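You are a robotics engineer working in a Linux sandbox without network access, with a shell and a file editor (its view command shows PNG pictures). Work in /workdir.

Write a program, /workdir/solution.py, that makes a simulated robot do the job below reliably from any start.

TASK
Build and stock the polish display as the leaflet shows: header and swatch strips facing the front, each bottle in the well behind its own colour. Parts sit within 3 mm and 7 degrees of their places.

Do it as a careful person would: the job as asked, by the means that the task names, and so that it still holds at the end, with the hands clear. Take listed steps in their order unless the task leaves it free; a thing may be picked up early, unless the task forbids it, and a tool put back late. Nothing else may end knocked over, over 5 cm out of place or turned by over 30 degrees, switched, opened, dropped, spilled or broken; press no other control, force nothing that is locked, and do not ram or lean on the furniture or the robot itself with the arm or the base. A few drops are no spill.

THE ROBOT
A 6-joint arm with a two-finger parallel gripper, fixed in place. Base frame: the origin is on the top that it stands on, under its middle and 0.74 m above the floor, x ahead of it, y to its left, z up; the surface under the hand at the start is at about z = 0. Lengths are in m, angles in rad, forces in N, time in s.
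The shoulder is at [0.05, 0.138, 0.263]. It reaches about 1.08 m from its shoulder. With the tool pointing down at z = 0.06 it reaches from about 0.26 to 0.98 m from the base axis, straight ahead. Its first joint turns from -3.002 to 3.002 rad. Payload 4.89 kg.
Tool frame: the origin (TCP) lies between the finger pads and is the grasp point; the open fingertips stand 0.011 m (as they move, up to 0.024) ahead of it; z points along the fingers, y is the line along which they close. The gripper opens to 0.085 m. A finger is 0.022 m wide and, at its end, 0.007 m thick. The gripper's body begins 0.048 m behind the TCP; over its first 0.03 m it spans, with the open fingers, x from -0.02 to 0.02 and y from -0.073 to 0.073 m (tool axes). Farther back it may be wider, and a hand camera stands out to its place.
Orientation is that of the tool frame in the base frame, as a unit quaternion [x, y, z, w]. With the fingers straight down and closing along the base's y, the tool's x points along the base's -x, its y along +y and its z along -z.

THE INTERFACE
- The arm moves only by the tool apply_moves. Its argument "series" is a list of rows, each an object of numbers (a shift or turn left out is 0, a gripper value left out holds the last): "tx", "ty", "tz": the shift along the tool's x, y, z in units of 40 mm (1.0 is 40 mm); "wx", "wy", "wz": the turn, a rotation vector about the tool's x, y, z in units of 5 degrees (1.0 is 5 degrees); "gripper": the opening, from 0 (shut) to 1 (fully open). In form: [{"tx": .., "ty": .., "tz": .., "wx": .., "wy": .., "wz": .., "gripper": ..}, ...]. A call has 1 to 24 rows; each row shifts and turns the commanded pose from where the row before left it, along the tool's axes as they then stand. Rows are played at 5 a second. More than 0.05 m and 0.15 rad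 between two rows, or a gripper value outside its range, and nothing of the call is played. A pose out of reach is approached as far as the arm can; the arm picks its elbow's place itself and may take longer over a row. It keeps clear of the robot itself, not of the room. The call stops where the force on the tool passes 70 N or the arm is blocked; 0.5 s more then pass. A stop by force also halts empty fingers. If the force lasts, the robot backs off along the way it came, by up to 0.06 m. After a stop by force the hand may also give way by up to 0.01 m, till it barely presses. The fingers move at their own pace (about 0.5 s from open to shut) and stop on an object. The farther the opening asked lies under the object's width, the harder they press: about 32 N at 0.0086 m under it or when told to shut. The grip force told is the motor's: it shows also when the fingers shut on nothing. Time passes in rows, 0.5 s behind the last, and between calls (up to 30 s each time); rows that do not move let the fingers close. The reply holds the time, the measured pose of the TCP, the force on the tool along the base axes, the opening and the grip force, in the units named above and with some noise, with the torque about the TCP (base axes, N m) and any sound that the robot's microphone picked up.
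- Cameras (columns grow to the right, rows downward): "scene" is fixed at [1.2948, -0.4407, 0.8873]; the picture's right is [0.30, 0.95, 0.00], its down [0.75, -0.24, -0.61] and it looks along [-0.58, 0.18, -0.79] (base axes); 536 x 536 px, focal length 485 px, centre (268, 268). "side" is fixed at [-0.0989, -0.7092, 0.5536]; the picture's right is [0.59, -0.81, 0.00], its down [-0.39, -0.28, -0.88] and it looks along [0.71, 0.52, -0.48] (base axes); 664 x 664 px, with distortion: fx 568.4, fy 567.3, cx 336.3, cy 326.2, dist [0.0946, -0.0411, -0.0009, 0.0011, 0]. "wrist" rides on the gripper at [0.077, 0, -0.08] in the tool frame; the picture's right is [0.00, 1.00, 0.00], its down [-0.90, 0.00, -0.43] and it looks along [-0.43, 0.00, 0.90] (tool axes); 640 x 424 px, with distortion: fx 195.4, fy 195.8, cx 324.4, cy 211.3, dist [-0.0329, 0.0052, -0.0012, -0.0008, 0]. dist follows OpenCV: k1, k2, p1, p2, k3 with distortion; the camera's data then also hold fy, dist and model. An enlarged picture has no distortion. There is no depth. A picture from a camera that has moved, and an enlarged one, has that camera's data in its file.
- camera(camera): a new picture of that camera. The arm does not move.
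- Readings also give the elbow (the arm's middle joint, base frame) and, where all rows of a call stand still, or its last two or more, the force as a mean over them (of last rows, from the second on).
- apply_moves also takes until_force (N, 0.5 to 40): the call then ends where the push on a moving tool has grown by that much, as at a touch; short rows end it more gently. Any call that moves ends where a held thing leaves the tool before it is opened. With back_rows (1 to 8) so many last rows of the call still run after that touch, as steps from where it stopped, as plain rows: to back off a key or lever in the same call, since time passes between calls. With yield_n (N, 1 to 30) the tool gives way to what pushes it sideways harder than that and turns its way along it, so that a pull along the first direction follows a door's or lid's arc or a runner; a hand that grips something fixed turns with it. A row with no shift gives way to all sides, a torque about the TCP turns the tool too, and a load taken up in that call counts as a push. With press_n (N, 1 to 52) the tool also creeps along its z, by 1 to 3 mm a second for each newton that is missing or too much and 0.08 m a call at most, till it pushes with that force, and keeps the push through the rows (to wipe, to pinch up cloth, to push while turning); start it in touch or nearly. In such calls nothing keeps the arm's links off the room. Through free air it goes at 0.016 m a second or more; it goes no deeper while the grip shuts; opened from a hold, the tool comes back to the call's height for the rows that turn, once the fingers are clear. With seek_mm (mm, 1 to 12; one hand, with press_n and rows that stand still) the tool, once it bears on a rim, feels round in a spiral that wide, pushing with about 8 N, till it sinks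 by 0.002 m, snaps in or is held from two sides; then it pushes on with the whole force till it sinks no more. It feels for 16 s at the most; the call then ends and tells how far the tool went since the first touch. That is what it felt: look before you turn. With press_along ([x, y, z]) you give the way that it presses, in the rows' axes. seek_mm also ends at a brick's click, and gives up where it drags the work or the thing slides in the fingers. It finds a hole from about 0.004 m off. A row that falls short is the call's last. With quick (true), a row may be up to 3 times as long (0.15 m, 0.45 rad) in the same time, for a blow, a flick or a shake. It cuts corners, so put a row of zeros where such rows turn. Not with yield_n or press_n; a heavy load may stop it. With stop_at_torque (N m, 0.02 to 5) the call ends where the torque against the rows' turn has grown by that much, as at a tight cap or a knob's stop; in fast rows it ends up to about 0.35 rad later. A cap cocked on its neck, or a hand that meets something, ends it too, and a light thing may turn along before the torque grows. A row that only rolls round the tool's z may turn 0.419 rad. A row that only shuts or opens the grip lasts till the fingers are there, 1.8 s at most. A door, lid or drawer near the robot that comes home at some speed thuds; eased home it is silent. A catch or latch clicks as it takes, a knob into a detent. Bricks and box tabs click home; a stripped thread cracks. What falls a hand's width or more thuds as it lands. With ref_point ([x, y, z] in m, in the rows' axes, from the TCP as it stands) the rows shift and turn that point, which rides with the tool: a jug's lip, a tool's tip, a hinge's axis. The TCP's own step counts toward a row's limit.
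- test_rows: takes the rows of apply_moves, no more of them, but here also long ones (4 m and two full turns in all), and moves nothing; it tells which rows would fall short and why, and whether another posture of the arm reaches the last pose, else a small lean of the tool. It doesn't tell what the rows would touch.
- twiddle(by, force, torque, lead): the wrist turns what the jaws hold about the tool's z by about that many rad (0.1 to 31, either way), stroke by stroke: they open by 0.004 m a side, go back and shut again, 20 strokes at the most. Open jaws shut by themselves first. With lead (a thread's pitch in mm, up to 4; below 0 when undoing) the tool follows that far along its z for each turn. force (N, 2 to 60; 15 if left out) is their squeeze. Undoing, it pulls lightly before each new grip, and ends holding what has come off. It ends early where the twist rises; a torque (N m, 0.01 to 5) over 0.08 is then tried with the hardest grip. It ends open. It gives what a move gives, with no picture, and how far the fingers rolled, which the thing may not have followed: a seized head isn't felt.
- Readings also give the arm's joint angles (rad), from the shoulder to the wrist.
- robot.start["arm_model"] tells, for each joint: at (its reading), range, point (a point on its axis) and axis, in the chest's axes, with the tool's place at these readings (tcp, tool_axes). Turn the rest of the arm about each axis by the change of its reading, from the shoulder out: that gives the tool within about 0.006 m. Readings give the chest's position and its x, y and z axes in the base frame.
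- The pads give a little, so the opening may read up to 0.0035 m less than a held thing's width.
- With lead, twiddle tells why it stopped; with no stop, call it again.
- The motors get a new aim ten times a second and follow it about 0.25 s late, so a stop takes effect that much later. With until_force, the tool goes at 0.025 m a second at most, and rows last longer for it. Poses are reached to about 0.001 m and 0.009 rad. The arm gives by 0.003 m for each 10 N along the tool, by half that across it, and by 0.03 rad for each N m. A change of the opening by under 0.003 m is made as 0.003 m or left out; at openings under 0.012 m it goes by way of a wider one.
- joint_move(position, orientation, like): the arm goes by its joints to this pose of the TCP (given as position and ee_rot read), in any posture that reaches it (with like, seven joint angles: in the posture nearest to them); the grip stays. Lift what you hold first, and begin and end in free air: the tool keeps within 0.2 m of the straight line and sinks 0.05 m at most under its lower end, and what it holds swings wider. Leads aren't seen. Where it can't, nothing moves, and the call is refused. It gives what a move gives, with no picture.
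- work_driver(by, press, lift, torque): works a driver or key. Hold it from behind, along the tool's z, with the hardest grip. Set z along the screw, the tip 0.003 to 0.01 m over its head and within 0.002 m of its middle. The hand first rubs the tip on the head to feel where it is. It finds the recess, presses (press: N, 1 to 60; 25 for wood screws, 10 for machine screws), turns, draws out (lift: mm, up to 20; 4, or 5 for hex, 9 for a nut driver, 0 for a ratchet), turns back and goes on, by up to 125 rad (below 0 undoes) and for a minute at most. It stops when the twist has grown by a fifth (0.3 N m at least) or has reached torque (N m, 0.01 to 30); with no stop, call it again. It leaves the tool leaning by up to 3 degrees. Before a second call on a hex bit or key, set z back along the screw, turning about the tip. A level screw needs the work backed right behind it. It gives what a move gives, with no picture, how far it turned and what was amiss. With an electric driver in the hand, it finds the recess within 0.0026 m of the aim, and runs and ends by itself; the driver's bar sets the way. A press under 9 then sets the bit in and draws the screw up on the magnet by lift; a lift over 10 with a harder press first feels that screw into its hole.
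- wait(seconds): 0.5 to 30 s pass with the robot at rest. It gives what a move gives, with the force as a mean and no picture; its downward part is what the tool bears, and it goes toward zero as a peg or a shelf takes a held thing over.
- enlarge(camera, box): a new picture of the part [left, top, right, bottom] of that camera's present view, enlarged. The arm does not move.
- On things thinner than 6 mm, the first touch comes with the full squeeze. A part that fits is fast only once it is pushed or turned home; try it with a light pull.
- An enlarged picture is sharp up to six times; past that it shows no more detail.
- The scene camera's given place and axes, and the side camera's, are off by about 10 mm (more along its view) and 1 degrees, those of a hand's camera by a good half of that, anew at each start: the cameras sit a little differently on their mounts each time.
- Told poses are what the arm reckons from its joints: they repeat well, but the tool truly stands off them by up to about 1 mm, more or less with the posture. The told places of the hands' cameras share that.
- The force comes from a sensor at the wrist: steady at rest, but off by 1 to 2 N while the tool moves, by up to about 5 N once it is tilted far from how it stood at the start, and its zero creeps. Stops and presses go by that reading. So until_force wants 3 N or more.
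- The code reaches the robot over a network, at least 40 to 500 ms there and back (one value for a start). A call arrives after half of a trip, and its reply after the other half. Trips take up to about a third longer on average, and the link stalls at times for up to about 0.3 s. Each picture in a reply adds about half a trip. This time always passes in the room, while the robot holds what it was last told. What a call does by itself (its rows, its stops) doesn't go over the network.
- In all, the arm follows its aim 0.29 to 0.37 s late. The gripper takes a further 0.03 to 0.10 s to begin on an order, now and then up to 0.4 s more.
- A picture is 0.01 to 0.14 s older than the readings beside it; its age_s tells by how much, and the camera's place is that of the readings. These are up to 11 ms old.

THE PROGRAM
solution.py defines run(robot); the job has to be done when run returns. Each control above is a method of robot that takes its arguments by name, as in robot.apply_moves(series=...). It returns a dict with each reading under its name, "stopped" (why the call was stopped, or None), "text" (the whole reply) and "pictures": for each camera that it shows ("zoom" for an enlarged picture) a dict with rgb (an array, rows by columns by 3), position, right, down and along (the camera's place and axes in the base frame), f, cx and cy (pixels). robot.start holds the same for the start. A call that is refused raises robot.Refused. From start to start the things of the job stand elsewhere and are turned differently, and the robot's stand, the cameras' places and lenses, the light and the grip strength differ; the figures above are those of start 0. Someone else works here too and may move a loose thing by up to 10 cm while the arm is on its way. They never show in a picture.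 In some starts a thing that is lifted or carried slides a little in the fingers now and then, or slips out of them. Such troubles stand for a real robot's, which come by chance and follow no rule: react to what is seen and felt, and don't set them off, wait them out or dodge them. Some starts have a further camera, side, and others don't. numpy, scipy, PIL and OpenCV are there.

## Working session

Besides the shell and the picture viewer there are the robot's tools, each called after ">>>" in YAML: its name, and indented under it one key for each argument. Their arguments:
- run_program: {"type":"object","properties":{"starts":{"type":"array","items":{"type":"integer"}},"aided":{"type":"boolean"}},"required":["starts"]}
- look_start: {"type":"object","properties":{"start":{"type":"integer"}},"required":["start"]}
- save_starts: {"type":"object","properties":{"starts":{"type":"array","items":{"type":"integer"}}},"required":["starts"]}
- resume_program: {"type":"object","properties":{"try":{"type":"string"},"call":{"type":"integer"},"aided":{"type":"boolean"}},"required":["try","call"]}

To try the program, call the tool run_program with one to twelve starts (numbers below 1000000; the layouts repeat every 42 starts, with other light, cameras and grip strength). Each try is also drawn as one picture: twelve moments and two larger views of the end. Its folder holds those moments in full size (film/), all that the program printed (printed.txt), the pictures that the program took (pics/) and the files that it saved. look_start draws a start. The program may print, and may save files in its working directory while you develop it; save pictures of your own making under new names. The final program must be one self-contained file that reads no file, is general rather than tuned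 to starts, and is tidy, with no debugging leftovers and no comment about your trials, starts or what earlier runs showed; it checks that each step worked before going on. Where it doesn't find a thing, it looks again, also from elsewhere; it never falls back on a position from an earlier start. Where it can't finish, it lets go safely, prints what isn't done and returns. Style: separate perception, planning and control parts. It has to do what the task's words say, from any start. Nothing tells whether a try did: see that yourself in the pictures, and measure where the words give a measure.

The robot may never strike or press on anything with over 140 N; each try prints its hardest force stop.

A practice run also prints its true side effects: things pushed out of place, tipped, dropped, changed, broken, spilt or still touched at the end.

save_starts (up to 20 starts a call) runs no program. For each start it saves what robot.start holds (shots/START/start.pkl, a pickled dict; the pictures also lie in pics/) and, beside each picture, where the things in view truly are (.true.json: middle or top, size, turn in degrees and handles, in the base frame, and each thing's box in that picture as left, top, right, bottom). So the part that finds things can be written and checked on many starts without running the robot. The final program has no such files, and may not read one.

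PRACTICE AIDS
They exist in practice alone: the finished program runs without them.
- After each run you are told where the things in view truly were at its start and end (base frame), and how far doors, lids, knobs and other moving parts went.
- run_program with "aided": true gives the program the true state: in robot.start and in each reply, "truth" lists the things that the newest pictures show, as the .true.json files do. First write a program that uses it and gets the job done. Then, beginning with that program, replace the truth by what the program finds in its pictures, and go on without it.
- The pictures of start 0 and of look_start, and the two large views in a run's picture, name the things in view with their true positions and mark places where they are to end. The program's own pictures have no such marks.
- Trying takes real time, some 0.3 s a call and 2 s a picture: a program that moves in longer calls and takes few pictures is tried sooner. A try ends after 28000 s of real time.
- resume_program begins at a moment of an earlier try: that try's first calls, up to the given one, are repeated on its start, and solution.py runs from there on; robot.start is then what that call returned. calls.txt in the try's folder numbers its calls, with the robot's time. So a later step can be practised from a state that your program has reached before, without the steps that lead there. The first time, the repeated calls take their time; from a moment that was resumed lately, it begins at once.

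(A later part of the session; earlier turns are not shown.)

```bash
cd /workdir && cat src/00_head* src/10_geometry* src/20_shapes*
```

```text
"""Builds and stocks the nail polish display.

Perception finds the parts by laying edge models over the camera pictures,
planning chooses grasps and routes, control moves the arm, and the job at the
end ties these together and checks each step.
"""
from contextlib import suppress
from functools import lru_cache
from itertools import islice, product

import cv2
import numpy as np
from numpy.linalg import inv
from scipy.optimize import linear_sum_assignment
from scipy.spatial.transform import Rotation

# ----------------------------------------------------------------------------
# Geometry: poses are 4 x 4 matrices, lengths in m, angles in degrees
# ----------------------------------------------------------------------------
X, Y, Z = np.eye(3)


def pose(xyz=(0, 0, 0), yaw=0.0, pitch=0.0, roll=0.0):
    T = np.eye(4)
    T[:3, :3] = Rotation.from_euler("ZYX", [yaw, pitch, roll], degrees=True).as_matrix()
    T[:3, 3] = xyz
    return T


def frame(R, origin):
    T = np.eye(4)
    T[:3, :3] = R
    T[:3, 3] = origin
    return T


def twist(v):
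    """Pose from a shift and a rotation vector (rad)."""
    return frame(cv2.Rodrigues(np.array(v[3:6], float))[0], v[:3])


def apply(T, points):
    return np.asarray(points, float) @ T[:3, :3].T + T[:3, 3]


def shifted(T, by):
    return frame(T[:3, :3], T[:3, 3] + by)


def raised(T, by):
    return shifted(T, Z * by)


def rotvec(R):
    return Rotation.from_matrix(R).as_rotvec()


def yaw_of(T):
    return np.degrees(np.arctan2(T[1, 0], T[0, 0]))


def lean_of(T):
    return np.degrees(np.arccos(np.clip(T[2, 2], -1, 1)))


def wrap(angle):
    return (angle + 180.0) % 360.0 - 180.0


def unit(v):
    return v / np.maximum(np.linalg.norm(v, axis=-1, keepdims=True), 1e-12)


def apart(A, B):
    """Distance and angle between two poses."""
    return (np.linalg.norm(A[:3, 3] - B[:3, 3]),
            np.degrees(np.linalg.norm(rotvec(A[:3, :3].T @ B[:3, :3]))))


def box(x, y, z):
    """Box as its two corners, from its three ranges in mm."""
    return np.array([x, y, z], float).T / 1000


def corners(b):
    return np.array([[b[i, 0], b[j, 1], b[k, 2]] for i in (0, 1) for j in (0, 1) for k in (0, 1)])


def rays_hit(eye, points, boxes):
    """Which of the segments from eye to the points pass through one of the boxes."""
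    d = points - eye
    d = np.where(np.abs(d) < 1e-9, 1e-9, d)[:, None]
    a, b = (boxes[:, 0] - eye) / d, (boxes[:, 1] - eye) / d
    near, far = np.minimum(a, b).max(2), np.maximum(a, b).min(2)
    return ((near < far) & (near < 1) & (far > 0)).any(1)


def skin(boxes, step=0.007):
    """Points spread over the faces of boxes."""
    points = []
    for low, high in boxes:
        mesh = np.stack(np.meshgrid(*(np.linspace(a, b, 2 + int((b - a) / step)) for a, b in zip(low, high))), -1)
        points.append(mesh[((mesh == low) | (mesh == high)).any(-1)])
    return np.vstack(points)


def distance_to(points, T, boxes):
    beyond = np.abs(apply(inv(T), points)[:, None] - boxes.mean(1)) - (boxes[:, 1] - boxes[:, 0]) / 2
    return (np.linalg.norm(np.maximum(beyond, 0), axis=2) + np.minimum(beyond.max(2), 0)).min(1)

# ----------------------------------------------------------------------------
# Models of the parts, written in mm. A part's origin is the middle of its foot
# and its front faces -y. An edge sample is a row of: point, tangent, the
# normals of the two faces that meet there, and whether their crease shows.
# ----------------------------------------------------------------------------
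def outline(points, step=5.0, trim=1.5):
    """Points and outward normals along an anticlockwise polygon."""
    samples = []
    for a, b in zip(np.array(points, float), np.roll(points, -1, 0)):
        length, along = np.linalg.norm(b - a), unit(b - a)
        end = min(trim, 0.35 * length)
        for s in np.linspace(end, length - end, max(3, round(length / step))):
            samples.append([*(a + s * along), along[1], -along[0]])
    return np.array(samples)


def oblong(x, y, width, depth, **spacing):
    return outline([(x + i * width / 2, y + j * depth / 2)
                    for i, j in ((-1, -1), (1, -1), (1, 1), (-1, 1))], **spacing)


def ring(x, y, radius, count=20):
    angle = np.arange(count) * 2 * np.pi / count
    return np.c_[x + radius * np.cos(angle), y + radius * np.sin(angle), np.cos(angle), np.sin(angle)]


def sweep(path, profile, creases):
    """Edges left by drawing a profile of (offset, height) points along a path."""
    path, profile = np.array(path), np.array(profile, float)
    out = np.c_[path[:, 2:], np.zeros(len(path))]
    normals = [-d[1] * out + d[0] * Z for d in unit(np.diff(profile, axis=0))]
    return np.vstack([
        np.c_[(np.c_[path[:, :2], np.full(len(path), height)] + offset * out) / 1000,
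              np.cross(Z, out), a, b, np.full(len(path), crease)]
        for (offset, height), a, b, crease in zip(profile[1:-1], normals, normals[1:], creases)])


def slab(path, low, high, bevel, crease=0):
    profile = [(-9, high), (-bevel, high), (0, high - bevel), (0, low + bevel), (-bevel, low), (-9, low)]
    return sweep(path, profile, (crease, 0, 0, crease))


def hollow(path, top, chamfer=1.8):
    profile = [(-9, top), (-chamfer, top), (0, top - chamfer), (0, top - 9)]
    return sweep(path * [1, 1, -1, -1], profile, (1, 1))


def moved_edges(T, edges):
    turned = [edges[:, k:k + 3] @ T[:3, :3].T for k in (3, 6, 9)]
    return np.hstack([apply(T, edges[:, :3]), *turned, edges[:, 12:]])


def plate(points, thickness, bevel, step=4.0):
    """Edges of an upright plate whose face is a polygon in x and z."""
    edges = [slab(outline(points, step), -thickness / 2, thickness / 2, bevel, crease=1)]
    points = np.array(points, float)
    for before, at, after in zip(np.roll(points, 1, 0), points, np.roll(points, -1, 0)):
        a, b = unit(at - before), unit(after - at)
        if a[0] * b[1] - a[1] * b[0] > 0.9:
            x, y = (at + (b - a) * bevel / 2) / 1000
            edges += [[[x, y, s * thickness / 1000, *Z, a[1], -a[0], 0, b[1], -b[0], 0, 1]]
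                      for s in (-0.24, -0.08, 0.08, 0.24)]
    return moved_edges(pose(roll=90), np.vstack(edges))


def printed(path, y):
    """Edges of a patch on an upright face that looks to the front."""
    return moved_edges(pose(roll=90), sweep(path, [(-1, -y), (0, -y), (1, -y)], (1,)))


def flanks(low, high, count, facets=20):
    """Edges down the side of a round thing, between two (radius, height) points."""
    slope, edges = unit(np.subtract(high, low)), []
    for angle, s in product(np.arange(facets) * 2 * np.pi / facets, np.linspace(0, 1, count)):
        out = [np.array([np.cos(a), np.sin(a), 0]) for a in angle + np.array([0, -1, 1]) * np.pi / facets]
        radius, height = np.add(low, s * np.subtract(high, low)) / 1000
        edges.append([*(radius * out[0] + height * Z), *(slope[0] * out[0] + slope[1] * Z),
                      *(slope[1] * out[1] - slope[0] * Z), *(slope[1] * out[2] - slope[0] * Z), 0])
    return np.array(edges)


class Shape:
    """Edges to look for, boxes that stand for the solid, and spots that show its paint."""

    def __init__(self, edges, boxes, paint=None, spots=((0,), (0,), (0,))):
        self.edges, self.boxes = np.vstack(edges), np.array(boxes)
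        self.paint, self.spots = paint, np.array(list(product(*spots))) / 1000
        self.bounds = np.array([self.boxes[:, 0].min(0), self.boxes[:, 1].max(0)])
        inset = np.minimum(0.0025, (self.boxes[:, 1] - self.boxes[:, 0]) / 4)
        self.cores = self.boxes + np.stack([inset, -inset], 1)


WELLS_X = (-72, -24, 24, 72)
SIDES_X = (-112, 112)

BASE = Shape(
    [slab(oblong(0, 0, 256, 200, trim=9), 0, 20, 1.0, crease=1), hollow(oblong(0, -85, 181, 4.85), 20),
     *(hollow(oblong(x, 28, 9.3, 131), 20) for x in SIDES_X),
     *(hollow(ring(x, -59, 14.7), 20) for x in WELLS_X)],
    [box((-128, 128), (-100, 100), (0, 20))], "dark", ((-105, 0, 105), (-80, 0, 80), (18,)))

TIER = Shape(
    [slab(oblong(0, 0, 246, 53, trim=5), 0, 14, 0.8), hollow(oblong(0, -19, 181, 4.8), 14),
     *(hollow(oblong(x, 0, 9.6, 25.2), 14) for x in SIDES_X),
     *(hollow(ring(x, 7, 14.7), 14) for x in WELLS_X)],
    [box((-123, 123), (-26.5, 26.5), (0, 14))], "white", ((-96, -48, 0, 48, 96), (-8, 14), (12,)))

SIDE = Shape(
    [plate([(-65, 0), (65, 0), (65, 114), (58.4, 114), (58.4, 94), (53.6, 94), (53.6, 114), (47, 114),
            (47, 84), (30, 84), (30, 96), (6, 96), (6, 84), (-10, 84), (-10, 49.2), (-26, 49.2),
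            (-26, 61.2), (-50, 61.2), (-50, 49.2), (-65, 49.2)], 8, 0.6)],
    [box(x, (-4, 4), (0, top)) for x, top in (((-65, 65), 49.2), ((-50, -26), 61.2), ((-10, 65), 84),
                                               ((6, 30), 96), ((47, 65), 114))],
    "pink", ((-52, -18, 18, 52), (0,), (25, 42)))

HEADER = Shape(
    [plate([(-107, 0), (107, 0), (107, 14), (125, 14), (125, 108), (123.1, 115), (118, 120.1), (111, 122),
            (-111, 122), (-118, 120.1), (-123.1, 115), (-125, 108), (-125, 14), (-107, 14)], 4, 0.5)],
    [box((-107, 107), (-2, 2), (0, 122)), box((-125, 125), (-2, 2), (14, 118))],
    "purple", ((-105, -35, 35, 105), (0,), (40, 70, 112)))

STRIP = Shape(
    [plate([(-90, 0), (90, 0), (90, 25), (-90, 25)], 4, 0.5),
     *(printed(oblong(x, 16, 32, 13, trim=5), -2) for x in WELLS_X)],
    [box((-90, 90), (-2, 2), (0, 25))])

# A strip of which it is not known which way round it is, with its length upright. Its ends are sampled densely.
PLANK = Shape(
    [moved_edges(pose(roll=90), slab(path, -2, 2, 0.5, crease=1))
     for path in (oblong(0, 90, 25, 180, step=14), [s for s in oblong(0, 90, 25, 180, step=2.5) if s[3]])],
    [box((-12.5, 12.5), (-2, 2), (0, 180))])
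STRIP_IN_PLANK = [pose(Z * 0.09, yaw, pitch) @ pose(Z * -0.0125) for yaw in (0, 180) for pitch in (-90, 90)]

BOTTLE = Shape(
    [sweep(ring(0, 0, 0), [(0, 76), (6.7, 76), (7.6, 75), (8.5, 41), (0, 41)], (0, 0, 1)),
     sweep(ring(0, 0, 0), [(8, 40.5), (11.5, 36.5), (13.5, 30), (13.5, 1), (0, 1)], (0, 0, 0)),
     flanks((8.45, 44), (7.65, 73), 9), flanks((13.5, 6), (13.5, 28), 6)],
    [box((-13.5, 13.5), (-13.5, 13.5), (0, 38)), box((-8.5, 8.5), (-8.5, 8.5), (38, 76))],
    "dark", ((0,), (0,), (44, 52, 60, 68)))

LEAFLET = Shape(
    [plate([(-210, 0), (210, 0), (210, 297), (-210, 297)], 2, 0.1, 20),
     *(plate([(x, z), (x + 100, z), (x + 100, z + 130), (x, z + 130)], 0.4, 0.1, 20)
       for x, z in product((-200, -100, 0, 100), (8, 138)))],
    [box((-215, 215), (0, 20), (0, 302))], "white", ((-195, -100, 0, 100, 195), (0,), (16, 138, 262)))


def finger_tip(gap):
    """How far the fingertips stand ahead of the TCP at this opening."""
    return np.sqrt(0.05715 ** 2 - max(0.0, gap / 2 - 0.0054) ** 2) - 0.0324


def hand_boxes(gap):
    """The gripper in the tool frame; the last box is its camera."""
    tip, pad = finger_tip(gap) * 1000, gap * 500
    flare = np.interp((0.36, 0.62, 0.88, 1), (0, 1), (pad + 31, 62 + pad / 4))
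    bands = ((0, 7, 11, pad, pad + 7.5), (7, 15, 11, pad, pad + 11), (15, 38, 11, pad, pad + 14),
             (38, 52, 20, pad, pad + 31), (52, 62, 20, pad, flare[0]), (62, 72, 20, min(pad, 20), flare[1]),
             (72, 82, 20, min(pad, 8), flare[2]), (82, 112, 20, min(pad, 8), flare[3]))
    fingers = [box((-half, half), sorted((s * inner, s * outer)), (tip - back, tip - front))
               for s in (-1, 1) for front, back, half, inner, outer in bands]
    return np.array([*fingers, box((-38, 38), (-44, 44), (-240, -63)),
                     box((-56, -38), (-20, 20), (-132, -84)), box((38, 105), (-16, 16), (-124, -76))])
```

```bash
cd /workdir && cat src/30_vision* src/40_search*
```

```text
# ----------------------------------------------------------------------------
# Perception: pictures, and fitting a model to their edges
# ----------------------------------------------------------------------------
PAINTS = {
    "dark": lambda r, g, b: np.maximum(np.maximum(r, g), b) < 0.45,
    "white": lambda r, g, b: (g > 0.5) & (np.abs(r - g) < 0.12) & (np.abs(b - g) < 0.15),
    "pink": lambda r, g, b: (r > 1.1 * g) & (b > 1.02 * g) & (r > b) & (r > 0.25),
    "purple": lambda r, g, b: (b > 1.2 * g) & (r > 1.1 * g) & (b > 0.95 * r),
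}


def picture_pose(picture):
    U, _, V = np.linalg.svd(np.array([picture[k] for k in ("right", "down", "along")], float).T)
    return frame(U @ V, picture["position"])


class Camera:
    """A camera's lens, and how far its true place lies from the told one."""

    def __init__(self, name, picture):
        self.name, self.told = name, picture_pose(picture)
        self.f, self.centre = picture["f"], np.array([picture["cx"], picture["cy"]])
        self.size = np.array(picture["rgb"].shape[1::-1])
        self.radial = list(picture.get("dist", (0, 0)))[:2]
        self.error, self.slack = np.eye(4), 0.0003 if name == "wrist" else 0.0004
        pixels = picture["rgb"][::4, ::4].reshape(-1, 3).astype(float)
        pale = np.median(pixels[pixels.min(1) >= np.percentile(pixels.min(1), 60)], 0)
        self.cast = (pale / pale.mean()).astype(np.float32)

    def window(self, told, points):
        """The part of the whole picture that holds the points, or None."""
        q = apply(inv(told @ self.error), points)
        q = np.clip(q[:, :2] / np.maximum(q[:, 2:], 0.01), -2, 2)
        r2 = (q ** 2).sum(1, keepdims=True)
        uv = q * (1 + self.radial[0] * r2 + self.radial[1] * r2 ** 2) * self.f + self.centre
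        low, high = np.clip(uv.min(0), 0, self.size), np.clip(uv.max(0), 0, self.size)
        if (high - low).min() < 4:
            return None
        half = np.maximum((high - low) / 2, self.size / 12)
        middle = np.clip((low + high) / 2, half, self.size - half)
        return [int(v) for v in (*(middle - half), *(middle + half))]


class View:
    """An undistorted picture, with the solids that were in its way as (pose, boxes)."""

    def __init__(self, camera, picture, blockers=()):
        self.camera, self.told, self.blockers = camera, picture_pose(picture), list(blockers)
        self.f, self.centre = picture["f"], np.array([picture["cx"], picture["cy"]]) - 0.5
        self.rgb = picture["rgb"]  # dev
        self.size = np.array(picture["rgb"].shape[1::-1])
        self.image = cv2.GaussianBlur(picture["rgb"].astype(np.float32) / 255 / camera.cast, (0, 0), 0.7)

    @property
    def pose(self):
        return self.told @ self.camera.error

    def project(self, points):
        q = apply(inv(self.pose), points)
        return q[..., :2] / np.maximum(q[..., 2:], 1e-3) * self.f + self.centre

    def shows(self, points, blockers=()):
        """Which points lie in the picture with nothing in front of them."""
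        uv = self.project(points)
        free = ((uv > 4) & (uv < self.size - 5)).all(1)
        for T, boxes in (*self.blockers, *blockers):
            back = inv(T)
            free[free] = ~rays_hit(apply(back, self.pose[:3, 3]), apply(back, points[free]), boxes)
        return free

    def sample(self, uv):
        uv = uv.astype(np.float32)
        return cv2.remap(self.image, uv[..., 0], uv[..., 1], cv2.INTER_LINEAR, borderMode=cv2.BORDER_REPLICATE)

    @lru_cache(maxsize=6)
    def paint_mask(self, paint):
        return PAINTS[paint](*np.moveaxis(self.image, 2, 0)).ravel()

    @lru_cache(maxsize=6)
    def edge_map(self):
        """For eight directions, how clearly an edge runs that way through each pixel."""
        gx, gy = (cv2.Sobel(self.image, cv2.CV_32F, *order) / 8 for order in ((1, 0), (0, 1)))
        a, b = (cv2.GaussianBlur(m.sum(2), (0, 0), 1.0) for m in (gy * gy - gx * gx, -2 * gx * gy))
        power = np.hypot(a, b) / (self.image.mean(2) + 0.05)
        strength = power / (power + max(0.0003, 8 * np.median(power)))
        angle = np.arctan2(b, a)[..., None] - np.arange(8, dtype=np.float32) * np.float32(np.pi / 4)
        return (255 * strength[..., None] * np.exp(3 * (np.cos(angle) - 1))).astype(np.uint8)

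    @lru_cache(maxsize=12)
    def edge_field(self, radius):
        """The edge map spread over a radius (px); clutter that runs all ways counts for less."""
        wide = cv2.dilate(self.edge_map(), np.ones((2 * radius - 1,) * 2, np.uint8))
        wide = cv2.blur(wide, (radius // 2 * 2 + 1,) * 2).astype(np.int16)
        return ((wide - wide.sum(2, keepdims=True, dtype=np.int16) // 12) // 2).astype(np.int8)

    def steps_across(self, uv, normal, reach):
        """Offsets (px) and strengths (0 to 1) of the clearest steps of colour along each normal."""
        stride = max(0.5, reach / 24)
        s = np.arange(-reach - 2 * stride, reach + 2.01 * stride, stride)
        line = uv[:, None] + s[None, :, None] * normal[:, None]
        along = normal[:, None, ::-1] * [1, -1]
        colours = np.mean([self.sample(line + k * along) for k in (-2, -1, 0, 1, 2)], 0)
        slope = np.linalg.norm(colours[:, 2:] - colours[:, :-2], axis=2) / (4 * stride) ** 0.5
        slope /= np.sqrt(colours[:, 1:-1].mean(2) + 0.05) * 2 ** 0.5
        left, middle, right = slope[:, :-2], slope[:, 1:-1], slope[:, 2:]
        peak = middle * ((middle >= left) & (middle > right))
        offset = s[2:-2] + stride * np.clip(0.5 * (left - right) / np.minimum(left - 2 * middle + right, -1e-9), -1, 1)
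        best = np.argsort(-peak, 1)[:, :4]
        peak = np.maximum(np.take_along_axis(peak, best, 1) - 0.012, 0)
        return np.take_along_axis(offset, best, 1), peak / (peak + 0.02)


def edges_facing(eye, edges):
    """Which edges show from the eye (or eyes), as an outline or as a crease."""
    a, b = (eye @ edges[:, k:k + 3].T - (edges[:, :3] * edges[:, k:k + 3]).sum(1) for k in (6, 9))
    return (np.maximum(a, b) > 0) & ((np.minimum(a, b) <= 0) | (edges[:, 12] > 0))


def visible(view, shape, T, blockers):
    """Which of a shape's edges the view shows."""
    shown = edges_facing(apply(inv(T), view.pose[:3, 3]), shape.edges)
    shown[shown] = view.shows(apply(T, shape.edges[shown, :3]), [(T, shape.cores), *blockers])
    return shown


def edge_matches(view, edges, T, reach):
    """For each edge: how it moves with part and camera, where steps lie across it, how clear and how sure."""
    to_camera = inv(view.pose) @ T
    points, tangents = apply(to_camera, edges[:, :3]), edges[:, 3:6] @ to_camera[:3, :3].T
    across = unit(np.cross(points, tangents))
    pixel = points[:, 2] / view.f * np.linalg.norm(across[:, :2], axis=1)
    offsets, strengths = view.steps_across(view.project(apply(T, edges[:, :3])), unit(across[:, :2]),
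                                           max(2.0, reach / np.median(pixel)))
    in_part = across @ to_camera[:3, :3]
    motion = np.c_[in_part, np.cross(edges[:, :3], in_part), -across, -np.cross(points, across)]
    return motion, offsets * pixel[:, None], strengths, np.hypot(view.camera.slack, 0.6 * pixel)[:, None]


def spread(shift, turn):
    """Doubt about a pose along and about its own axes, from mm and degrees."""
    return np.r_[np.broadcast_to(shift, 3) / 1000, np.radians(np.broadcast_to(turn, 3))]


def as_twist(T):
    return np.r_[T[:3, 3], rotvec(T[:3, :3])]


def fit(views, shape, guess, doubt, blockers=(), reaches=(0.003, 0.0015, 0.001), camera_doubt=None):
    """The pose near the guess that lays the shape on the pictures' edges, and the share of edges met.

    With camera_doubt the error of the views' camera is adjusted as well.
    """
    T, support = guess, 0.0
    stiffness = np.r_[doubt, np.full(6, 1e-7) if camera_doubt is None else camera_doubt] ** -2.0
    for reach in reaches:
        seen = [(view, shape.edges[visible(view, shape, T, blockers)]) for view in views]
        matches = [edge_matches(view, edges, T, reach) for view, edges in seen if len(edges)]
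        if sum(len(m[0]) for m in matches) < 12:
            return guess, 0.0
        motion, offsets, strengths, noise = (np.concatenate(column) for column in zip(*matches))
        camera = views[0].camera
        drift = np.r_[as_twist(inv(guess) @ T), as_twist(camera.error) * (camera_doubt is not None)]
        step = np.zeros(12)
        for blur in reach * np.array([0.5, 0.4, 0.3, 0.2, 0.12, 0.06, 0, 0]):
            miss = offsets - (motion @ step)[:, None]
            near = strengths * np.exp(-0.5 * miss ** 2 / (noise ** 2 + blur ** 2))
            weight = near / (near.sum(1, keepdims=True) + 0.2) / (3 * noise) ** 2
            step = np.linalg.solve(motion.T @ (motion * weight.sum(1, keepdims=True)) + np.diag(stiffness),
                                   motion.T @ (weight * offsets).sum(1) - stiffness * drift)
        T, support = T @ twist(step[:6]), near.max(1).mean()
        if camera_doubt is not None:
            camera.error = camera.error @ twist(step[6:])
    return T, support

# ----------------------------------------------------------------------------
# Perception: searching many poses for a part
# ----------------------------------------------------------------------------
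def batches(count, weight):
    """Slices that cut a long list of poses into portions of a bearable size."""
    size = 200000 // weight
    return [slice(k, k + size) for k in range(0, count, size)]


def in_camera(view, poses, points):
    """Camera-frame poses, and the points' rays and pixel numbers (-1 outside the picture) for each pose."""
    to_camera = (inv(view.pose)[:3] @ poses).astype(np.float32)
    q = to_camera[:, :, :3] @ points.T.astype(np.float32) + to_camera[:, :, 3:]
    depth = np.maximum(q[:, 2], 1e-3)
    rays = q[:, 0] / depth, q[:, 1] / depth
    u, v = ((ray * np.float32(view.f) + np.float32(c + 0.5)).astype(np.int32) for ray, c in zip(rays, view.centre))
    inside = (u > 0) & (u < view.size[0]) & (v > 0) & (v < view.size[1])
    return to_camera, rays, np.where(inside, v * view.size[0] + u, -1)


def painted(views, shape, poses):
    """The poses at which most of the shape's spots show its paint."""
    right, seen = np.zeros(len(poses)), np.zeros(len(poses))
    for view in views:
        pixels = in_camera(view, poses, shape.spots)[2]
        right += (view.paint_mask(shape.paint)[pixels] & (pixels >= 0)).sum(1)
        seen += (pixels >= 0).sum(1)
    return poses[right > 0.5 * np.maximum(seen, len(shape.spots) / 2)]


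def edge_share(views, shape, poses, tolerance, count, blockers=()):
    """For each pose, how well about so many of the shape's edges a view are met within the tolerance."""
    total, seen = np.zeros(len(poses)), np.zeros(len(poses))
    samples = poses[np.linspace(0, len(poses) - 1, 12).astype(int)]
    for view in views:
        chance = sum(visible(view, shape, T, blockers) for T in samples) / len(samples)
        if not chance.any():
            continue
        draw = np.random.default_rng(0).random(len(chance)) ** (1 / np.maximum(chance, 1e-9) ** 2)
        edges = shape.edges[np.argsort(-draw)[:min(count, np.count_nonzero(chance))]].astype(np.float32)
        distance = np.linalg.norm(poses[::1 + len(poses) // 500, :3, 3] - view.pose[:3, 3], axis=1)
        radius = np.clip(tolerance * view.f / np.percentile(distance, 30), 1, 40)
        field = view.edge_field(round(1.4 ** round(np.log(radius) / np.log(1.4)))).reshape(-1, 8)
        for batch in batches(len(poses), len(edges)):
            to_camera, (u, v), pixels = in_camera(view, poses[batch], edges[:, :3])
            t = to_camera[:, :, :3] @ edges[:, 3:6].T
            angle = np.arctan2(t[:, 1] - v * t[:, 2], t[:, 0] - u * t[:, 2])
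            eyes = -np.einsum("nji,nj->ni", to_camera[:, :, :3], to_camera[:, :, 3])
            shown = (pixels >= 0) & edges_facing(eyes, edges)
            total[batch] += (field[pixels, np.rint(angle * (8 / np.pi)).astype(np.int32) & 7] * shown).sum(1) / 100
            seen[batch] += shown.sum(1)
    return total / np.maximum(seen, 0.5 * seen.max() + 1e-9)


def grid(*axes):
    """All poses from lists of x, y, z and of turns (degrees) about x, y, z."""
    values = np.stack(np.meshgrid(*axes, indexing="ij"), -1).reshape(-1, 6)
    poses = np.tile(np.eye(4), (len(values), 1, 1))
    poses[:, :3, :3] = Rotation.from_rotvec(np.radians(values[:, 3:])).as_matrix()
    poses[:, :3, 3] = values[:, :3]
    return poses


def laid_out(T, places):
    poses = np.tile(T.astype(np.float32), (len(places), 1, 1))
    poses[:, :3, 3] += places
    return poses


def stirred(poses, changes):
    """Each pose shifted, and turned about its own origin, by each change (world axes)."""
    result = np.tile(np.eye(4), (len(poses), len(changes), 1, 1))
    result[..., :3, :3] = changes[:, :3, :3] @ poses[:, None, :3, :3]
    result[..., :3, 3] = changes[:, :3, 3] + poses[:, None, :3, 3]
    return result


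def best_apart(poses, scores, cell, count, turns):
    """The best poses, one from each cell of place and, if it matters, of direction."""
    order = np.argsort(-scores)[:40 * count]
    keys = np.c_[poses[order, :3, 3] / cell, poses[order, :3, :2].reshape(-1, 6) * 1.5 * turns]
    first = np.unique(np.rint(keys), axis=0, return_index=True)[1]
    return poses[order[np.sort(first)[:count]]]


def search(views, shape, rests, centre, radius, least, count=1, blockers=(), upset=False, **doubts):
    """Finds about so many things of a shape that lie in one of its rests, with more than the least support.

    An upset thing may also be somewhat raised or tilted. Gives (pose, support) for each, best first.
    """
    size, middle = np.linalg.norm(shape.bounds[1] - shape.bounds[0]), np.r_[shape.bounds.mean(0), 1]
    step = float(np.clip(size / 30, 0.004, 0.012))
    turn = min(10.0, np.degrees(2 * step / size))
    turns = not (shape is BOTTLE and all(lean_of(T) < 45 for T in rests))
    places = grid(*[np.arange(-radius, radius + step, step)] * 2, 0, 0, 0, 0)[:, :3, 3]
    places = places[np.linalg.norm(places, axis=1) <= radius] + [*centre[:2], 0]
    poses, scores, found = np.zeros((0, 4, 4)), np.zeros(0), []
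    for rest in rests:
        laid = (laid_out(pose(yaw=yaw) @ rest, places) for yaw in (np.arange(0, 360, turn) if turns else [0]))
        batch = np.concatenate([painted(views, shape, some) if shape.paint else some for some in laid])
        if len(batch):
            marks = edge_share(views, shape, batch, step, int(np.clip(3e6 / len(batch), 20, 200)), blockers)
            best = np.argsort(-marks)[:40000]
            poses, scores = np.concatenate([poses, batch[best]]), np.r_[scores, marks[best]]

    def best_of(variants, tolerance):
        marks = edge_share(views, shape, variants.reshape(-1, 4, 4), tolerance, 300, blockers)
        marks = marks.reshape(variants.shape[:2])
        return variants[np.arange(len(variants)), marks.argmax(1)], marks.max(1)

    def refined(poses, scores):
        for keep, fraction in ((120 + 10 * count, 0.6), (35 + 5 * count, 0.35), (11 + 3 * count, 0.18)):
            shifts, angles = np.outer((step, turn), (-fraction, 0, fraction))
            poses = best_apart(poses, scores, 1.5 * step, keep, turns)
            poses, scores = best_of(stirred(poses, grid(shifts, shifts, 0, 0, 0, angles if turns else 0)), shifts[2])
            if upset:
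                poses, scores = best_of(stirred(poses, grid(0, 0, shifts, angles, angles, 0)), shifts[2])
        return [fit(views, shape, T, resting_doubt(T, **doubts), blockers)
                for T in best_apart(poses, scores, step, 5 + 2 * count, turns)]

    def outside(T, others):
        return distance_to((others @ middle)[:, :3], T, shape.bounds[None]) > 1.5 * step

    for _ in range(1 if count == 1 else 3):
        before = len(found)
        for T, support in sorted(refined(poses, scores) if len(poses) else [], key=lambda result: -result[1]):
            if support > least and all(outside(other, T[None]) for other, _ in found):
                found.append((T, support))
                free = outside(T, poses)
                poses, scores = poses[free], scores[free]
        if len(found) == before:
            break
    return sorted(found, key=lambda result: -result[1])


def resting_doubt(T, shift=5.0, lift=2.0, turn=3.0, lean=0.3):
    """Doubt about a thing that rests on something level: large along it, small across it."""
    up = np.abs(T[2, :3]) > 0.75
    return spread(np.where(up, lift, shift), np.where(up, turn, lean))


def trace(views, shape, guess, poses, doubt, blockers):
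    """Finds a shape at the guess or, if that fits clearly better, near one of the poses. Gives (pose, support)."""
    scores = edge_share(views, shape, poses, 0.0015, 250, blockers)
    fits = [fit(views, shape, T, doubt, blockers, (0.002, 0.001, 0.001))
            for T in (guess, *best_apart(poses, scores, 0.003, 6, True))]
    return max(fits, key=lambda found: found[1] - 0.004 * np.dot(apart(guess, found[0]), (1000, 0.5)))


def align_camera(views, shape, blockers):
    """Adjusts a fixed camera, which may be off by degrees, so that it sees the shape at the origin."""
    camera = views[0].camera
    camera.error = np.eye(4)
    for span, step in ((3.5, 0.25), (0.4, 0.08)):
        turns = np.arange(-span, span + 1e-6, step)
        changes = grid(0, 0, 0, turns, turns, np.linspace(-1, 1, 7) * min(2.5, 3 * span))
        place = views[0].pose
        scores = edge_share(views, shape, place @ changes @ inv(place), 0.036 * step, 500, blockers)
        camera.error = camera.error @ inv(changes[scores.argmax()])
    return fit(views, shape, np.eye(4), spread(0.001, 0.0001), blockers,
               (0.008, 0.005, 0.003, 0.002, 0.001, 0.001), spread(12, 1.2))[1]


# ----------------------------------------------------------------------------
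# Perception: colours, kept as logarithms so that light adds a constant
# ----------------------------------------------------------------------------
def colour_at(views, T, points, normals, blockers):
    """The middle colour of points (mm) on a part, over the views that face them; NaN if none does."""
    points = apply(T, np.array(points) / 1000)
    normals = np.broadcast_to(normals, points.shape) @ T[:3, :3].T
    samples = []
    for view in views:
        squareness = (unit(view.pose[:3, 3] - points) * normals).sum(1)
        shown = view.shows(points + 0.003 * normals, blockers) & (squareness > 0.25)
        colours = view.sample(view.project(points)[None])[0]
        samples.extend(np.repeat(colours[shown], np.rint(4 * squareness[shown]).astype(int), 0))
    return np.log(np.median(samples, 0) + 0.06) if samples else np.full(3, np.nan)


def face_colour(views, T, xs, zs, blockers):
    return colour_at(views, T, list(product(xs, [-2], zs)), -Y, blockers)


def swatch_colours(views, T, blockers):
    return np.array([face_colour(views, T, x + np.arange(-10, 11, 5), (14, 16, 18), blockers) for x in WELLS_X])


def strip_colour(views, T, blockers):
    return face_colour(views, T, (-50, -46, -2, 2, 46, 50), (12, 16, 20), blockers)


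def lacquer_colour(views, T, blockers):
    out = np.c_[ring(0, 0, 1)[:, :2], np.zeros(20)]
    bands = ((13.5, 25, 0.0), (13.5, 28, 0.0), (13.0, 31.5, 0.3), (12.2, 34, 0.3))
    return colour_at(views, T, np.vstack([out * radius + Z * z for radius, z, _ in bands]),
                     np.vstack([unit(out + Z * up) for _, _, up in bands]), blockers)


def print_contrast(views, shape, T, blockers):
    """How far the print on a strip's or the header's front stands out from its ground; NaN if unseen."""
    if shape is STRIP:
        marks, ground = swatch_colours(views, T, blockers), strip_colour(views, T, blockers)
    else:
        marks, ground = (face_colour(views, T, range(-100, 101, 10), zs, blockers) for zs in ((79.5, 81.5), (68, 72)))
    steps = np.linalg.norm(np.atleast_2d(marks) - ground, axis=1)
    return steps[np.isfinite(steps)].mean() if np.isfinite(steps).any() else np.nan


def match_colours(these, those):
    """For each of these colours, which of those is the same."""
    def features(colours):
        colours = np.nan_to_num(np.array(colours), nan=np.nanmean(colours))
        light = colours.mean(1, keepdims=True)
        return np.c_[colours - light, 0.8 * (light - light.mean())]

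    return linear_sum_assignment(((features(these)[:, None] - features(those)) ** 2).sum(2))[1]
```

```bash
cd /workdir && cat src/45_world* src/50_plan*
```

```text
# ----------------------------------------------------------------------------
# Perception: what stands where
# ----------------------------------------------------------------------------
class Kind:
    """A sort of part: how it is found and how it is handled. Given in mm and degrees.

    levels: heights at which it may stand, in its holder or on it;
    lean and play: how far it can lean in its holder, and in its seat;
    support: the share of its edges that a picture must meet;
    width and opening: its size across the fingers, and their gap round it;
    spots: where the fingertips may go (x, z); tilt: the favoured tilt of the hand;
    hover: the height over its seat from which it is lined up.
    """

    def __init__(self, name, shape, count=1, levels=(0,), lean=0, play=0, support=0.3,
                 width=0, opening=0, spots=(), tilt=0, hover=0):
        self.name, self.shape, self.count, self.support = name, shape, count, support
        self.lean, self.play, self.tilt, self.spots = lean, play, tilt, np.array(spots) / 1000
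        self.width, self.opening, self.hover = width / 1000, opening / 1000, hover / 1000
        self.levels = np.array(levels) / 1000

    def rests(self, upset=False):
        """How it may stand at the start or, if upset, after a fall or a knock."""
        if self.shape is PLANK:
            return [pose(Z * z, roll=90) @ pose(-PLANK.bounds.mean(0)) for z in self.levels]
        rests = [pose(Z * z) for z in self.levels[:1 if self.lean and not upset else None]]
        if upset and self.lean:
            rests += [pose(Z * self.levels[0], roll=roll) for roll in (-self.lean, self.lean)]
        if upset and self.shape is BOTTLE:
            rests.append(pose(Z * (self.levels[0] + BOTTLE.bounds[1, 0]), pitch=90))
        return rests

    def sway(self, upset=False):
        """Doubt about its tilt, about its own axes."""
        return np.array([2.6 if self.lean else 0.3, 0.3, 0.3]) + 1.5 * upset


BASES, LEAFLETS = Kind("base", BASE), Kind("leaflet", LEAFLET, support=0.2)
HEADERS = Kind("header", HEADER, 1, (4, 16), 12, 2.5, 0.40, 4, 20, [(0, 98)], 25, 52)
SIDES = Kind("side", SIDE, 2, (4, 16), 12, 2, 0.34, 8, 22, [(4, 70), (16, 72)], 5, 36)
TIERS = Kind("tier", TIER, 2, (2, 17), 0, 0, 0.38, 53, 61, [(0, 1.5), (-20, 1.5), (20, 1.5)], 0, 56)
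BOTTLES = Kind("bottle", BOTTLE, 12, (3, 17), 0, 0, 0.35, 16.8, 32, [(0, 48)], 10, 88)
STRIPS = Kind("strip", STRIP, 3, (4, 10), 18, 0, 0.45, 4, 16, [(0, 13)], 10, 30)
PLANKS = Kind("fallen strip", PLANK, 3, (4, 17, 71, 106), 8, 8, 0.45, 25, 40, [(-5.8, 82), (5.8, 82)], -45, 30)
LOOSE_KINDS = (HEADERS, SIDES, TIERS, BOTTLES, STRIPS, PLANKS)


class Part:
    """A thing on the table. Once fitted, place is where it belongs in the base's frame."""

    def __init__(self, kind, T, support=0.0, views=(), upset=False):
        self.kind, self.pose, self.support = kind, T, support
        self.views, self.upset, self.place, self.colour = list(views), upset, None, None

    @property
    def shape(self):
        return self.kind.shape

    @property
    def forms(self):
        """The kinds as which it may turn up after a fall."""
        return (STRIPS, PLANKS) if self.kind in (STRIPS, PLANKS) else (self.kind,)

    @property
    def way_up(self):
        """The direction in which it comes free: along its most upright axis if it can lean, else straight up."""
        axis = self.pose[:3, np.abs(self.pose[2, :3]).argmax()]
        return axis * np.sign(axis[2]) if self.kind.lean else Z

    def unlike(self, other):
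        """How different two parts are: by colour if they have one, else by place."""
        if self.colour is None:
            return apart(self.pose, other.pose)[0]
        change = self.colour - other.colour
        return np.linalg.norm(change - 0.5 * change.mean())

    def extent(self, margin=0.008):
        return apply(self.pose, corners(self.shape.bounds + [[-margin], [margin]]))

    def overlaps(self, other):
        if apart(self.pose, other.pose)[0] > 0.3:
            return False
        return distance_to(apply(self.pose, skin(self.shape.cores)), other.pose, other.shape.boxes).min() < 0.001


def assembly(parts, origin):
    """The parts as one shape in the origin's frame."""
    return Shape([moved_edges(inv(origin) @ p.pose, p.shape.edges) for p in parts], BASE.boxes)


class World:
    """The parts as last seen. Its methods take pictures that were made already and move nothing."""

    def __init__(self):
        self.parts, self.base, self.leaflet = [], None, None

    def loose(self, *kinds):
        return [p for p in self.parts if p.kind in kinds and p.place is None]

    def fitted(self):
        return [p for p in self.parts if p.place is not None]

    def others(self, without):
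        return [p for p in (*self.parts, self.leaflet) if p and p not in without]

    def solids(self, *without):
        return [(p.pose, p.shape.boxes) for p in self.others(without)]

    def blockers(self, *without):
        return [(p.pose, p.shape.cores) for p in self.others(without) if p is not self.leaflet]

    def find_base(self, views, centre, radius):
        """Likely bases, best first, in pictures whose camera is not adjusted yet."""
        found = search(views, BASE, BASES.rests(), centre, radius, BASES.support, lift=15, lean=1.5)
        return [Part(BASES, pose((*T[:2, 3], 0), yaw_of(T)), support) for T, support in found]

    def adjust_wrist(self, views):
        """Fits the wrist camera's mount and the base together, from pictures of the base from all sides."""
        level = pose((*self.base.pose[:2, 3], 0), yaw_of(self.base.pose))
        reaches = (0.003, 0.0015, 0.001, 0.001)
        if len(views) < 5:
            reaches = (0.024, 0.016, 0.012, 0.008, 0.005, *reaches)
        self.base.pose, self.base.support = fit(views, BASE, level, spread((20, 20, 1), (0.05, 0.05, 5)),
                                                reaches=reaches, camera_doubt=spread(8, 1))
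        return self.base.support > BASES.support

    def adjust_fixed(self, views):
        """Fits a fixed camera's mount to the parts; False if it does not see them."""
        shape = assembly(self.parts, np.eye(4))
        return bool(views) and align_camera(views, shape, self.blockers()) > 0.25

    def find_leaflet(self, views):
        found = search(views, LEAFLET, [pose(roll=-30)], self.base.pose[:3, 3], 0.35, LEAFLETS.support)
        self.leaflet = Part(LEAFLETS, *found[0]) if found else None

    def sight(self, views, kinds, centre, radius, upset=False):
        """Everything in the pictures that looks like a part of one of these kinds."""
        blockers = [(p.pose, p.shape.cores) for p in self.fitted()]
        return [Part(kind, T, support, views, upset) for kind in LOOSE_KINDS if views and kind in kinds
                for T, support in search(views, kind.shape, kind.rests(upset), centre, radius, kind.support,
                                         kind.count, blockers, upset, lean=kind.sway(upset))]

    def choose(self, sightings, wanted, gone=()):
        """The clearest sightings that run into nothing else, as many of each kind as wanted."""
        chosen = []
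        for part in sorted(sightings, key=lambda p: (LOOSE_KINDS.index(p.kind), -p.support)):
            if (part.support > part.kind.support and sum(p.kind is part.kind for p in chosen) < wanted.count(part.kind)
                    and not any(part.overlaps(p) for p in (*self.others(gone), *chosen))):
                chosen.append(part)
        return chosen

    def face_print(self, part, ways, views, blockers):
        """Gives a strip or the header the one of these poses at which its print shows; False if it has none."""
        marks = np.nan_to_num([print_contrast(views, part.shape, T, blockers) for T in ways], nan=0.25)
        part.pose, part.support = fit(views, part.shape, ways[marks.argmax()], spread(1, 0.5), blockers)
        if part.upset: log("  print", marks)  # dev
        return marks.max() > 0.2

    def study(self, part, more_views=()):
        """Settles a sighted part's pose, the way that it faces, and its colour; False if it does not hold up."""
        views = [*part.views, *more_views]
        blockers = self.blockers(part, *(p for p in self.loose(*part.forms) if part.overlaps(p)))
        top = pose(part.shape.bounds[1] * Z)
        rolls = range(-24, 25, 6) if part.upset and part.kind is STRIPS else (0,)
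        fits = [fit(views, part.shape, T, resting_doubt(T, lean=part.kind.sway(part.upset)), blockers)
                for T in (part.pose @ top @ pose(roll=roll) @ inv(top) for roll in rolls)]
        part.pose, part.support = max(fits, key=lambda found: found[1])
        real = part.extent(0)[:, 2].min() > -0.003
        if part.kind in (STRIPS, HEADERS):
            real &= self.face_print(part, [part.pose, part.pose @ pose(yaw=180)], views, blockers)
        if part.kind in (STRIPS, BOTTLES):
            part.colour = (strip_colour if part.kind is STRIPS else lacquer_colour)(views, part.pose, blockers)
            real &= np.isfinite(part.colour).all()
        if part.upset: log("  study", part.kind.name, ps(part.pose), part.support, real, part.colour)  # dev
        part.support *= real
        return part.support > part.kind.support

    def read_plank(self, part, views):
        """Tells which way round a strip is that was stood on end; False if it does not stand there."""
        if not self.track_released(part, views, PLANKS.play):
            return False
        log("  plank", ps(part.pose), part.support)  # dev
        strip = Part(STRIPS, part.pose, upset=True)
        if self.face_print(strip, [part.pose @ T for T in STRIP_IN_PLANK], views, self.blockers(part)):
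            part.kind, part.pose = STRIPS, strip.pose
        return part.kind is STRIPS

    def sort_out(self, sightings, wanted, more_views):
        """Studies all sightings of the survey, and takes the best of them for the loose parts."""
        for part in sightings:
            self.study(part, more_views)
        self.parts = [self.base]
        self.parts += self.choose(sightings, wanted)

    def confirm(self, part, views):
        """Refines the pose of a part that is about to be taken; False if it is not there."""
        doubt = resting_doubt(part.pose, lift=0.3, lean=0.4 * part.kind.sway())
        T, support = fit(views, part.shape, part.pose, doubt, self.blockers(part))
        if len(views) == 1 or support < part.kind.support: log("  confirm", part.kind.name, ps(inv(part.pose) @ T), round(support, 2))  # dev
        if support > part.kind.support:
            part.pose = T
        return support > part.kind.support

    def missing(self, views, centre, radius):
        """The loose parts near the centre that the pictures should show and do not."""
        near = [p for p in self.loose(*LOOSE_KINDS) if np.linalg.norm((p.pose[:3, 3] - centre)[:2]) < radius]
        return [p for p in near if sum(visible(view, p.shape, p.pose, self.blockers(p)).sum() for view in views) > 40
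                and not self.confirm(p, views)]

    def track_held(self, part, views, pads):
        """Follows a part that may have slid and turned between the finger pads; False if it is not seen."""
        turns = np.linspace(-1, 1, 25) * (30 if part.kind is BOTTLES else 12)
        slides = grid(np.arange(-8, 9) * 0.002, 0, np.arange(-3, 15) * 0.002, 0, turns, 0)
        part.pose, part.support = trace(views, part.shape, part.pose, pads @ slides @ inv(pads) @ part.pose,
                                        spread((2, 1, 2), (0.4, 1.5, 0.7)) if part.kind is not PLANKS
                                        else spread((1, 2, 2), (1.5, 0.4, 0.7)), self.blockers(part))
        return part.support > 0.25

    def track_released(self, part, views, lean):
        """Follows a part that was let go over a slot or well, where it may stick or lean; False if it is not seen."""
        middle = pose(part.shape.bounds.mean(0))
        rolls = grid(0, 0, 0, np.linspace(-lean, lean, 1 + 2 * min(6, int(lean))), 0, 0)
        slides = grid(np.arange(-4, 5) * 0.002, 0, np.arange(-1, 12) * 0.002, 0, np.arange(-5, 6) * 2, 0)
        poses = part.pose @ rolls[:, None] @ middle @ slides @ inv(middle)
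        part.pose, part.support = trace(views, part.shape, part.pose, poses.reshape(-1, 4, 4),
                                        spread(2, (3, 1.5, 1)), self.blockers(part))
        return part.support > part.kind.support

    def shift_display(self, T):
        motion = T @ inv(self.base.pose)
        for part in self.fitted():
            part.pose = motion @ part.pose

    def track_display(self, views):
        """Follows small shifts of the base with all that is on it; False if it is not there."""
        T, support = fit(views, assembly(self.fitted(), self.base.pose), self.base.pose,
                         spread((5, 5, 0.1), (0.02, 0.02, 3)), self.blockers(), (0.005, 0.003, 0.0015, 0.001))
        log("  display", ps(inv(self.base.pose) @ T), round(support, 2))  # dev
        if support > BASES.support:
            self.shift_display(T)
        return support > BASES.support

    def find_display(self, views):
        shape = assembly(self.fitted(), self.base.pose)
        centre = self.base.pose[:3, 3]
        found = search(views, shape, [pose(centre * Z)], centre, 0.16, BASES.support, lift=0.3, lean=0.05)
        if found:
            self.shift_display(found[0][0])
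        return bool(found)

    def track_play(self, part, views):
        """Refines where a fitted part stands within the play of its seat."""
        T, support = fit(views, part.shape, part.pose, spread((0.6, 0.6, 0.1), (0.15, 0.1, 0.3)),
                         self.blockers(part), (0.0015, 0.001))
        log("  play", part.kind.name, ps(inv(self.base.pose @ part.place) @ T), round(support, 2))  # dev
        if support > 0.3:
            part.pose = T

    def sits(self, part, place):
        """Whether the part is all the way down in its place, and in line with it."""
        error = inv(self.base.pose @ place) @ part.pose
        foot, middle = corners(part.shape.bounds * [1, 1, 0]), part.shape.bounds.mean(0)
        angle = lean_of(error) if part.kind is BOTTLES else apart(np.eye(4), error)[1]
        log("  seated", ps(error), round(part.support, 2), np.array([apply(error, foot)[:, 2].max() * 1000, np.linalg.norm(apply(error, middle) - middle) * 1000, angle]))  # dev
        truth_log(None, part)  # dev
        return (part.kind is not PLANKS and apply(error, foot)[:, 2].max() < 0.003 and angle < 5
                and np.linalg.norm(apply(error, middle) - middle) < 0.0028)

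# ----------------------------------------------------------------------------
# Planning: reach, clearance and routes
# ----------------------------------------------------------------------------
SHOULDER = np.array([0.06, 0.0, 0.263])
UPPER_ARM, FOREARM, WRIST_OFFSET, WRIST_LINK, HAND_LENGTH = 0.425, 0.392, 0.134, 0.1, 0.242
OVER_BOTTLES = 0.1
JOINT_RANGES = np.radians([(-165, 165), (-90, 108), (15, 155), (-60, 265), (25, 155), (-172, 172)])


def tool_pose(xyz, heading, tilt=0.0, roll=0.0):
    """Fingers down with the camera on the side of the heading; tilt swings the fingers that way."""
    return pose(xyz, heading, -tilt, 180) @ pose(roll=roll)


def heading_of(T):
    return np.degrees(np.arctan2(T[0, 1], -T[1, 1]))


def posture(T):
    """Joint angles for a tool pose, and points along the forearm and the wrist."""
    outer = T[:3, 3] - HAND_LENGTH * T[:3, 2]
    x, y, _ = outer - SHOULDER
    q1 = np.arctan2(y, x) - np.arcsin(min(1.0, WRIST_OFFSET / np.hypot(x, y)))
    ahead, left = np.array([np.cos(q1), np.sin(q1), 0]), np.array([-np.sin(q1), np.cos(q1), 0])
    link = unit(np.cross(T[:3, 2], left))
    inner = outer - WRIST_LINK * link
    out, up = (inner - SHOULDER) @ ahead, inner[2] - SHOULDER[2]
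    q3 = np.arccos(np.clip((out ** 2 + up ** 2 - UPPER_ARM ** 2 - FOREARM ** 2) / (2 * UPPER_ARM * FOREARM), -1, 1))
    q2 = np.arctan2(out, up) - np.arctan2(FOREARM * np.sin(q3), UPPER_ARM + FOREARM * np.cos(q3))
    q4, q5 = q2 + q3 + np.arctan2(link[2], link @ ahead), np.arccos(T[:3, 2] @ left)
    elbow = SHOULDER + UPPER_ARM * (np.sin(q2) * ahead + np.cos(q2) * Z)
    spine = np.vstack([np.linspace(elbow, inner - WRIST_OFFSET * left, 6), inner, outer])
    return np.array([q1, q2, q3, q4, q5, np.arctan2(link @ T[:3, 1], -link @ T[:3, 0])]), spine


def in_reach(T):
    q, spine = posture(T)
    clear_of_shoulder = np.hypot(*(spine[-1] - SHOULDER)[:2]) > 0.24
    return clear_of_shoulder and ((JOINT_RANGES[:, 0] < q) & (q < JOINT_RANGES[:, 1])).all()


def leg(A, B, step=0.045, turn_step=0.135):
    """Poses from A to B, eased at both ends; the wrist turns the way that its range allows."""
    change = np.degrees(posture(B)[0] - posture(A)[0])
    turn = wrap(heading_of(B) - heading_of(A))
    if abs(change[5]) > 90:
        turn += 360 * round((change[0] - change[5] - turn) / 360)
    rest = rotvec((pose(yaw=turn) @ A)[:3, :3].T @ B[:3, :3])
    length = max(apart(A, B)[0] / step, (np.radians(abs(turn)) + np.linalg.norm(rest)) / turn_step)
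    k = np.arange(int(np.ceil(length)) + 2)
    pace = np.minimum(3, np.minimum(k + 1, len(k) - k))
    return [frame((pose(yaw=s * turn) @ A @ twist([0, 0, 0, *(s * rest)]))[:3, :3],
                  A[:3, 3] + s * (B - A)[:3, 3]) for s in np.cumsum(pace) / pace.sum()]


def clearance(T, points, solids):
    """How far the arm, and the points that ride on its tool, stay from the solids (5 cm at most)."""
    points, spine, least = apply(T, points), posture(T)[1], 0.05
    low, high = points.min(0) - least, points.max(0) + least
    for place, boxes in solids:
        least = min(least, distance_to(spine, place, boxes).min() - 0.065)
        hull = apply(place, corners(np.array([boxes[:, 0].min(0), boxes[:, 1].max(0)])))
        if (hull.min(0) < high).all() and (hull.max(0) > low).all():
            near = ((points > hull.min(0) - 0.05) & (points < hull.max(0) + 0.05)).all(1)
            least = min(least, distance_to(points[near], place, boxes).min(initial=1.0))
    return least


def routes(start, goal, points, solids):
    """Ways from start to goal that keep clear, lowest first: up, across and down."""
    ends = [min(0.012, clearance(T, points, solids) - 0.002) for T in (start, goal)]
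    span = goal[:3, 3] - start[:3, 3]

    def clear(poses, margin, floor=-1.0):
        return all(in_reach(T) and apply(T, points)[:, 2].min() > floor
                   and clearance(T, points, solids) > margin for T in poses)

    short = np.linalg.norm(span[:2]) < 0.02
    if clear(leg(start, goal, 0.02), *((min(ends),) if short else (0.018, OVER_BOTTLES))):
        yield leg(start, goal)
    lowest = min(start[2, 3], goal[2, 3])
    for ramp, height, (swing_a, swing_b) in product((0, 0.3), lowest + np.arange(0.02, 0.42, 0.025),
                                                    ((0, 0), (0, 1), (1, 0))):
        first = shifted(start, ramp * span * [1, 1, 0] + Z * max(0, height - start[2, 3]))
        last = raised(goal, max(0, height - goal[2, 3]))
        stops = [first, last]
        if swing_a or swing_b:
            stops.insert(1, frame((first if swing_a else last)[:3, :3], (first + last)[:3, 3] / 2))
        if (all(in_reach(T) for T in stops)
                and all(clear(leg(A, B, 0.02), 0.018, OVER_BOTTLES) for A, B in zip(stops, stops[1:]))
                and clear(leg(start, first, 0.02), ends[0]) and clear(leg(last, goal, 0.02), ends[1])):
            stops = [start, *stops, goal]
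            yield [T for A, B in zip(stops, stops[1:]) if max(apart(A, B)) > 1e-4 for T in leg(A, B)]
```

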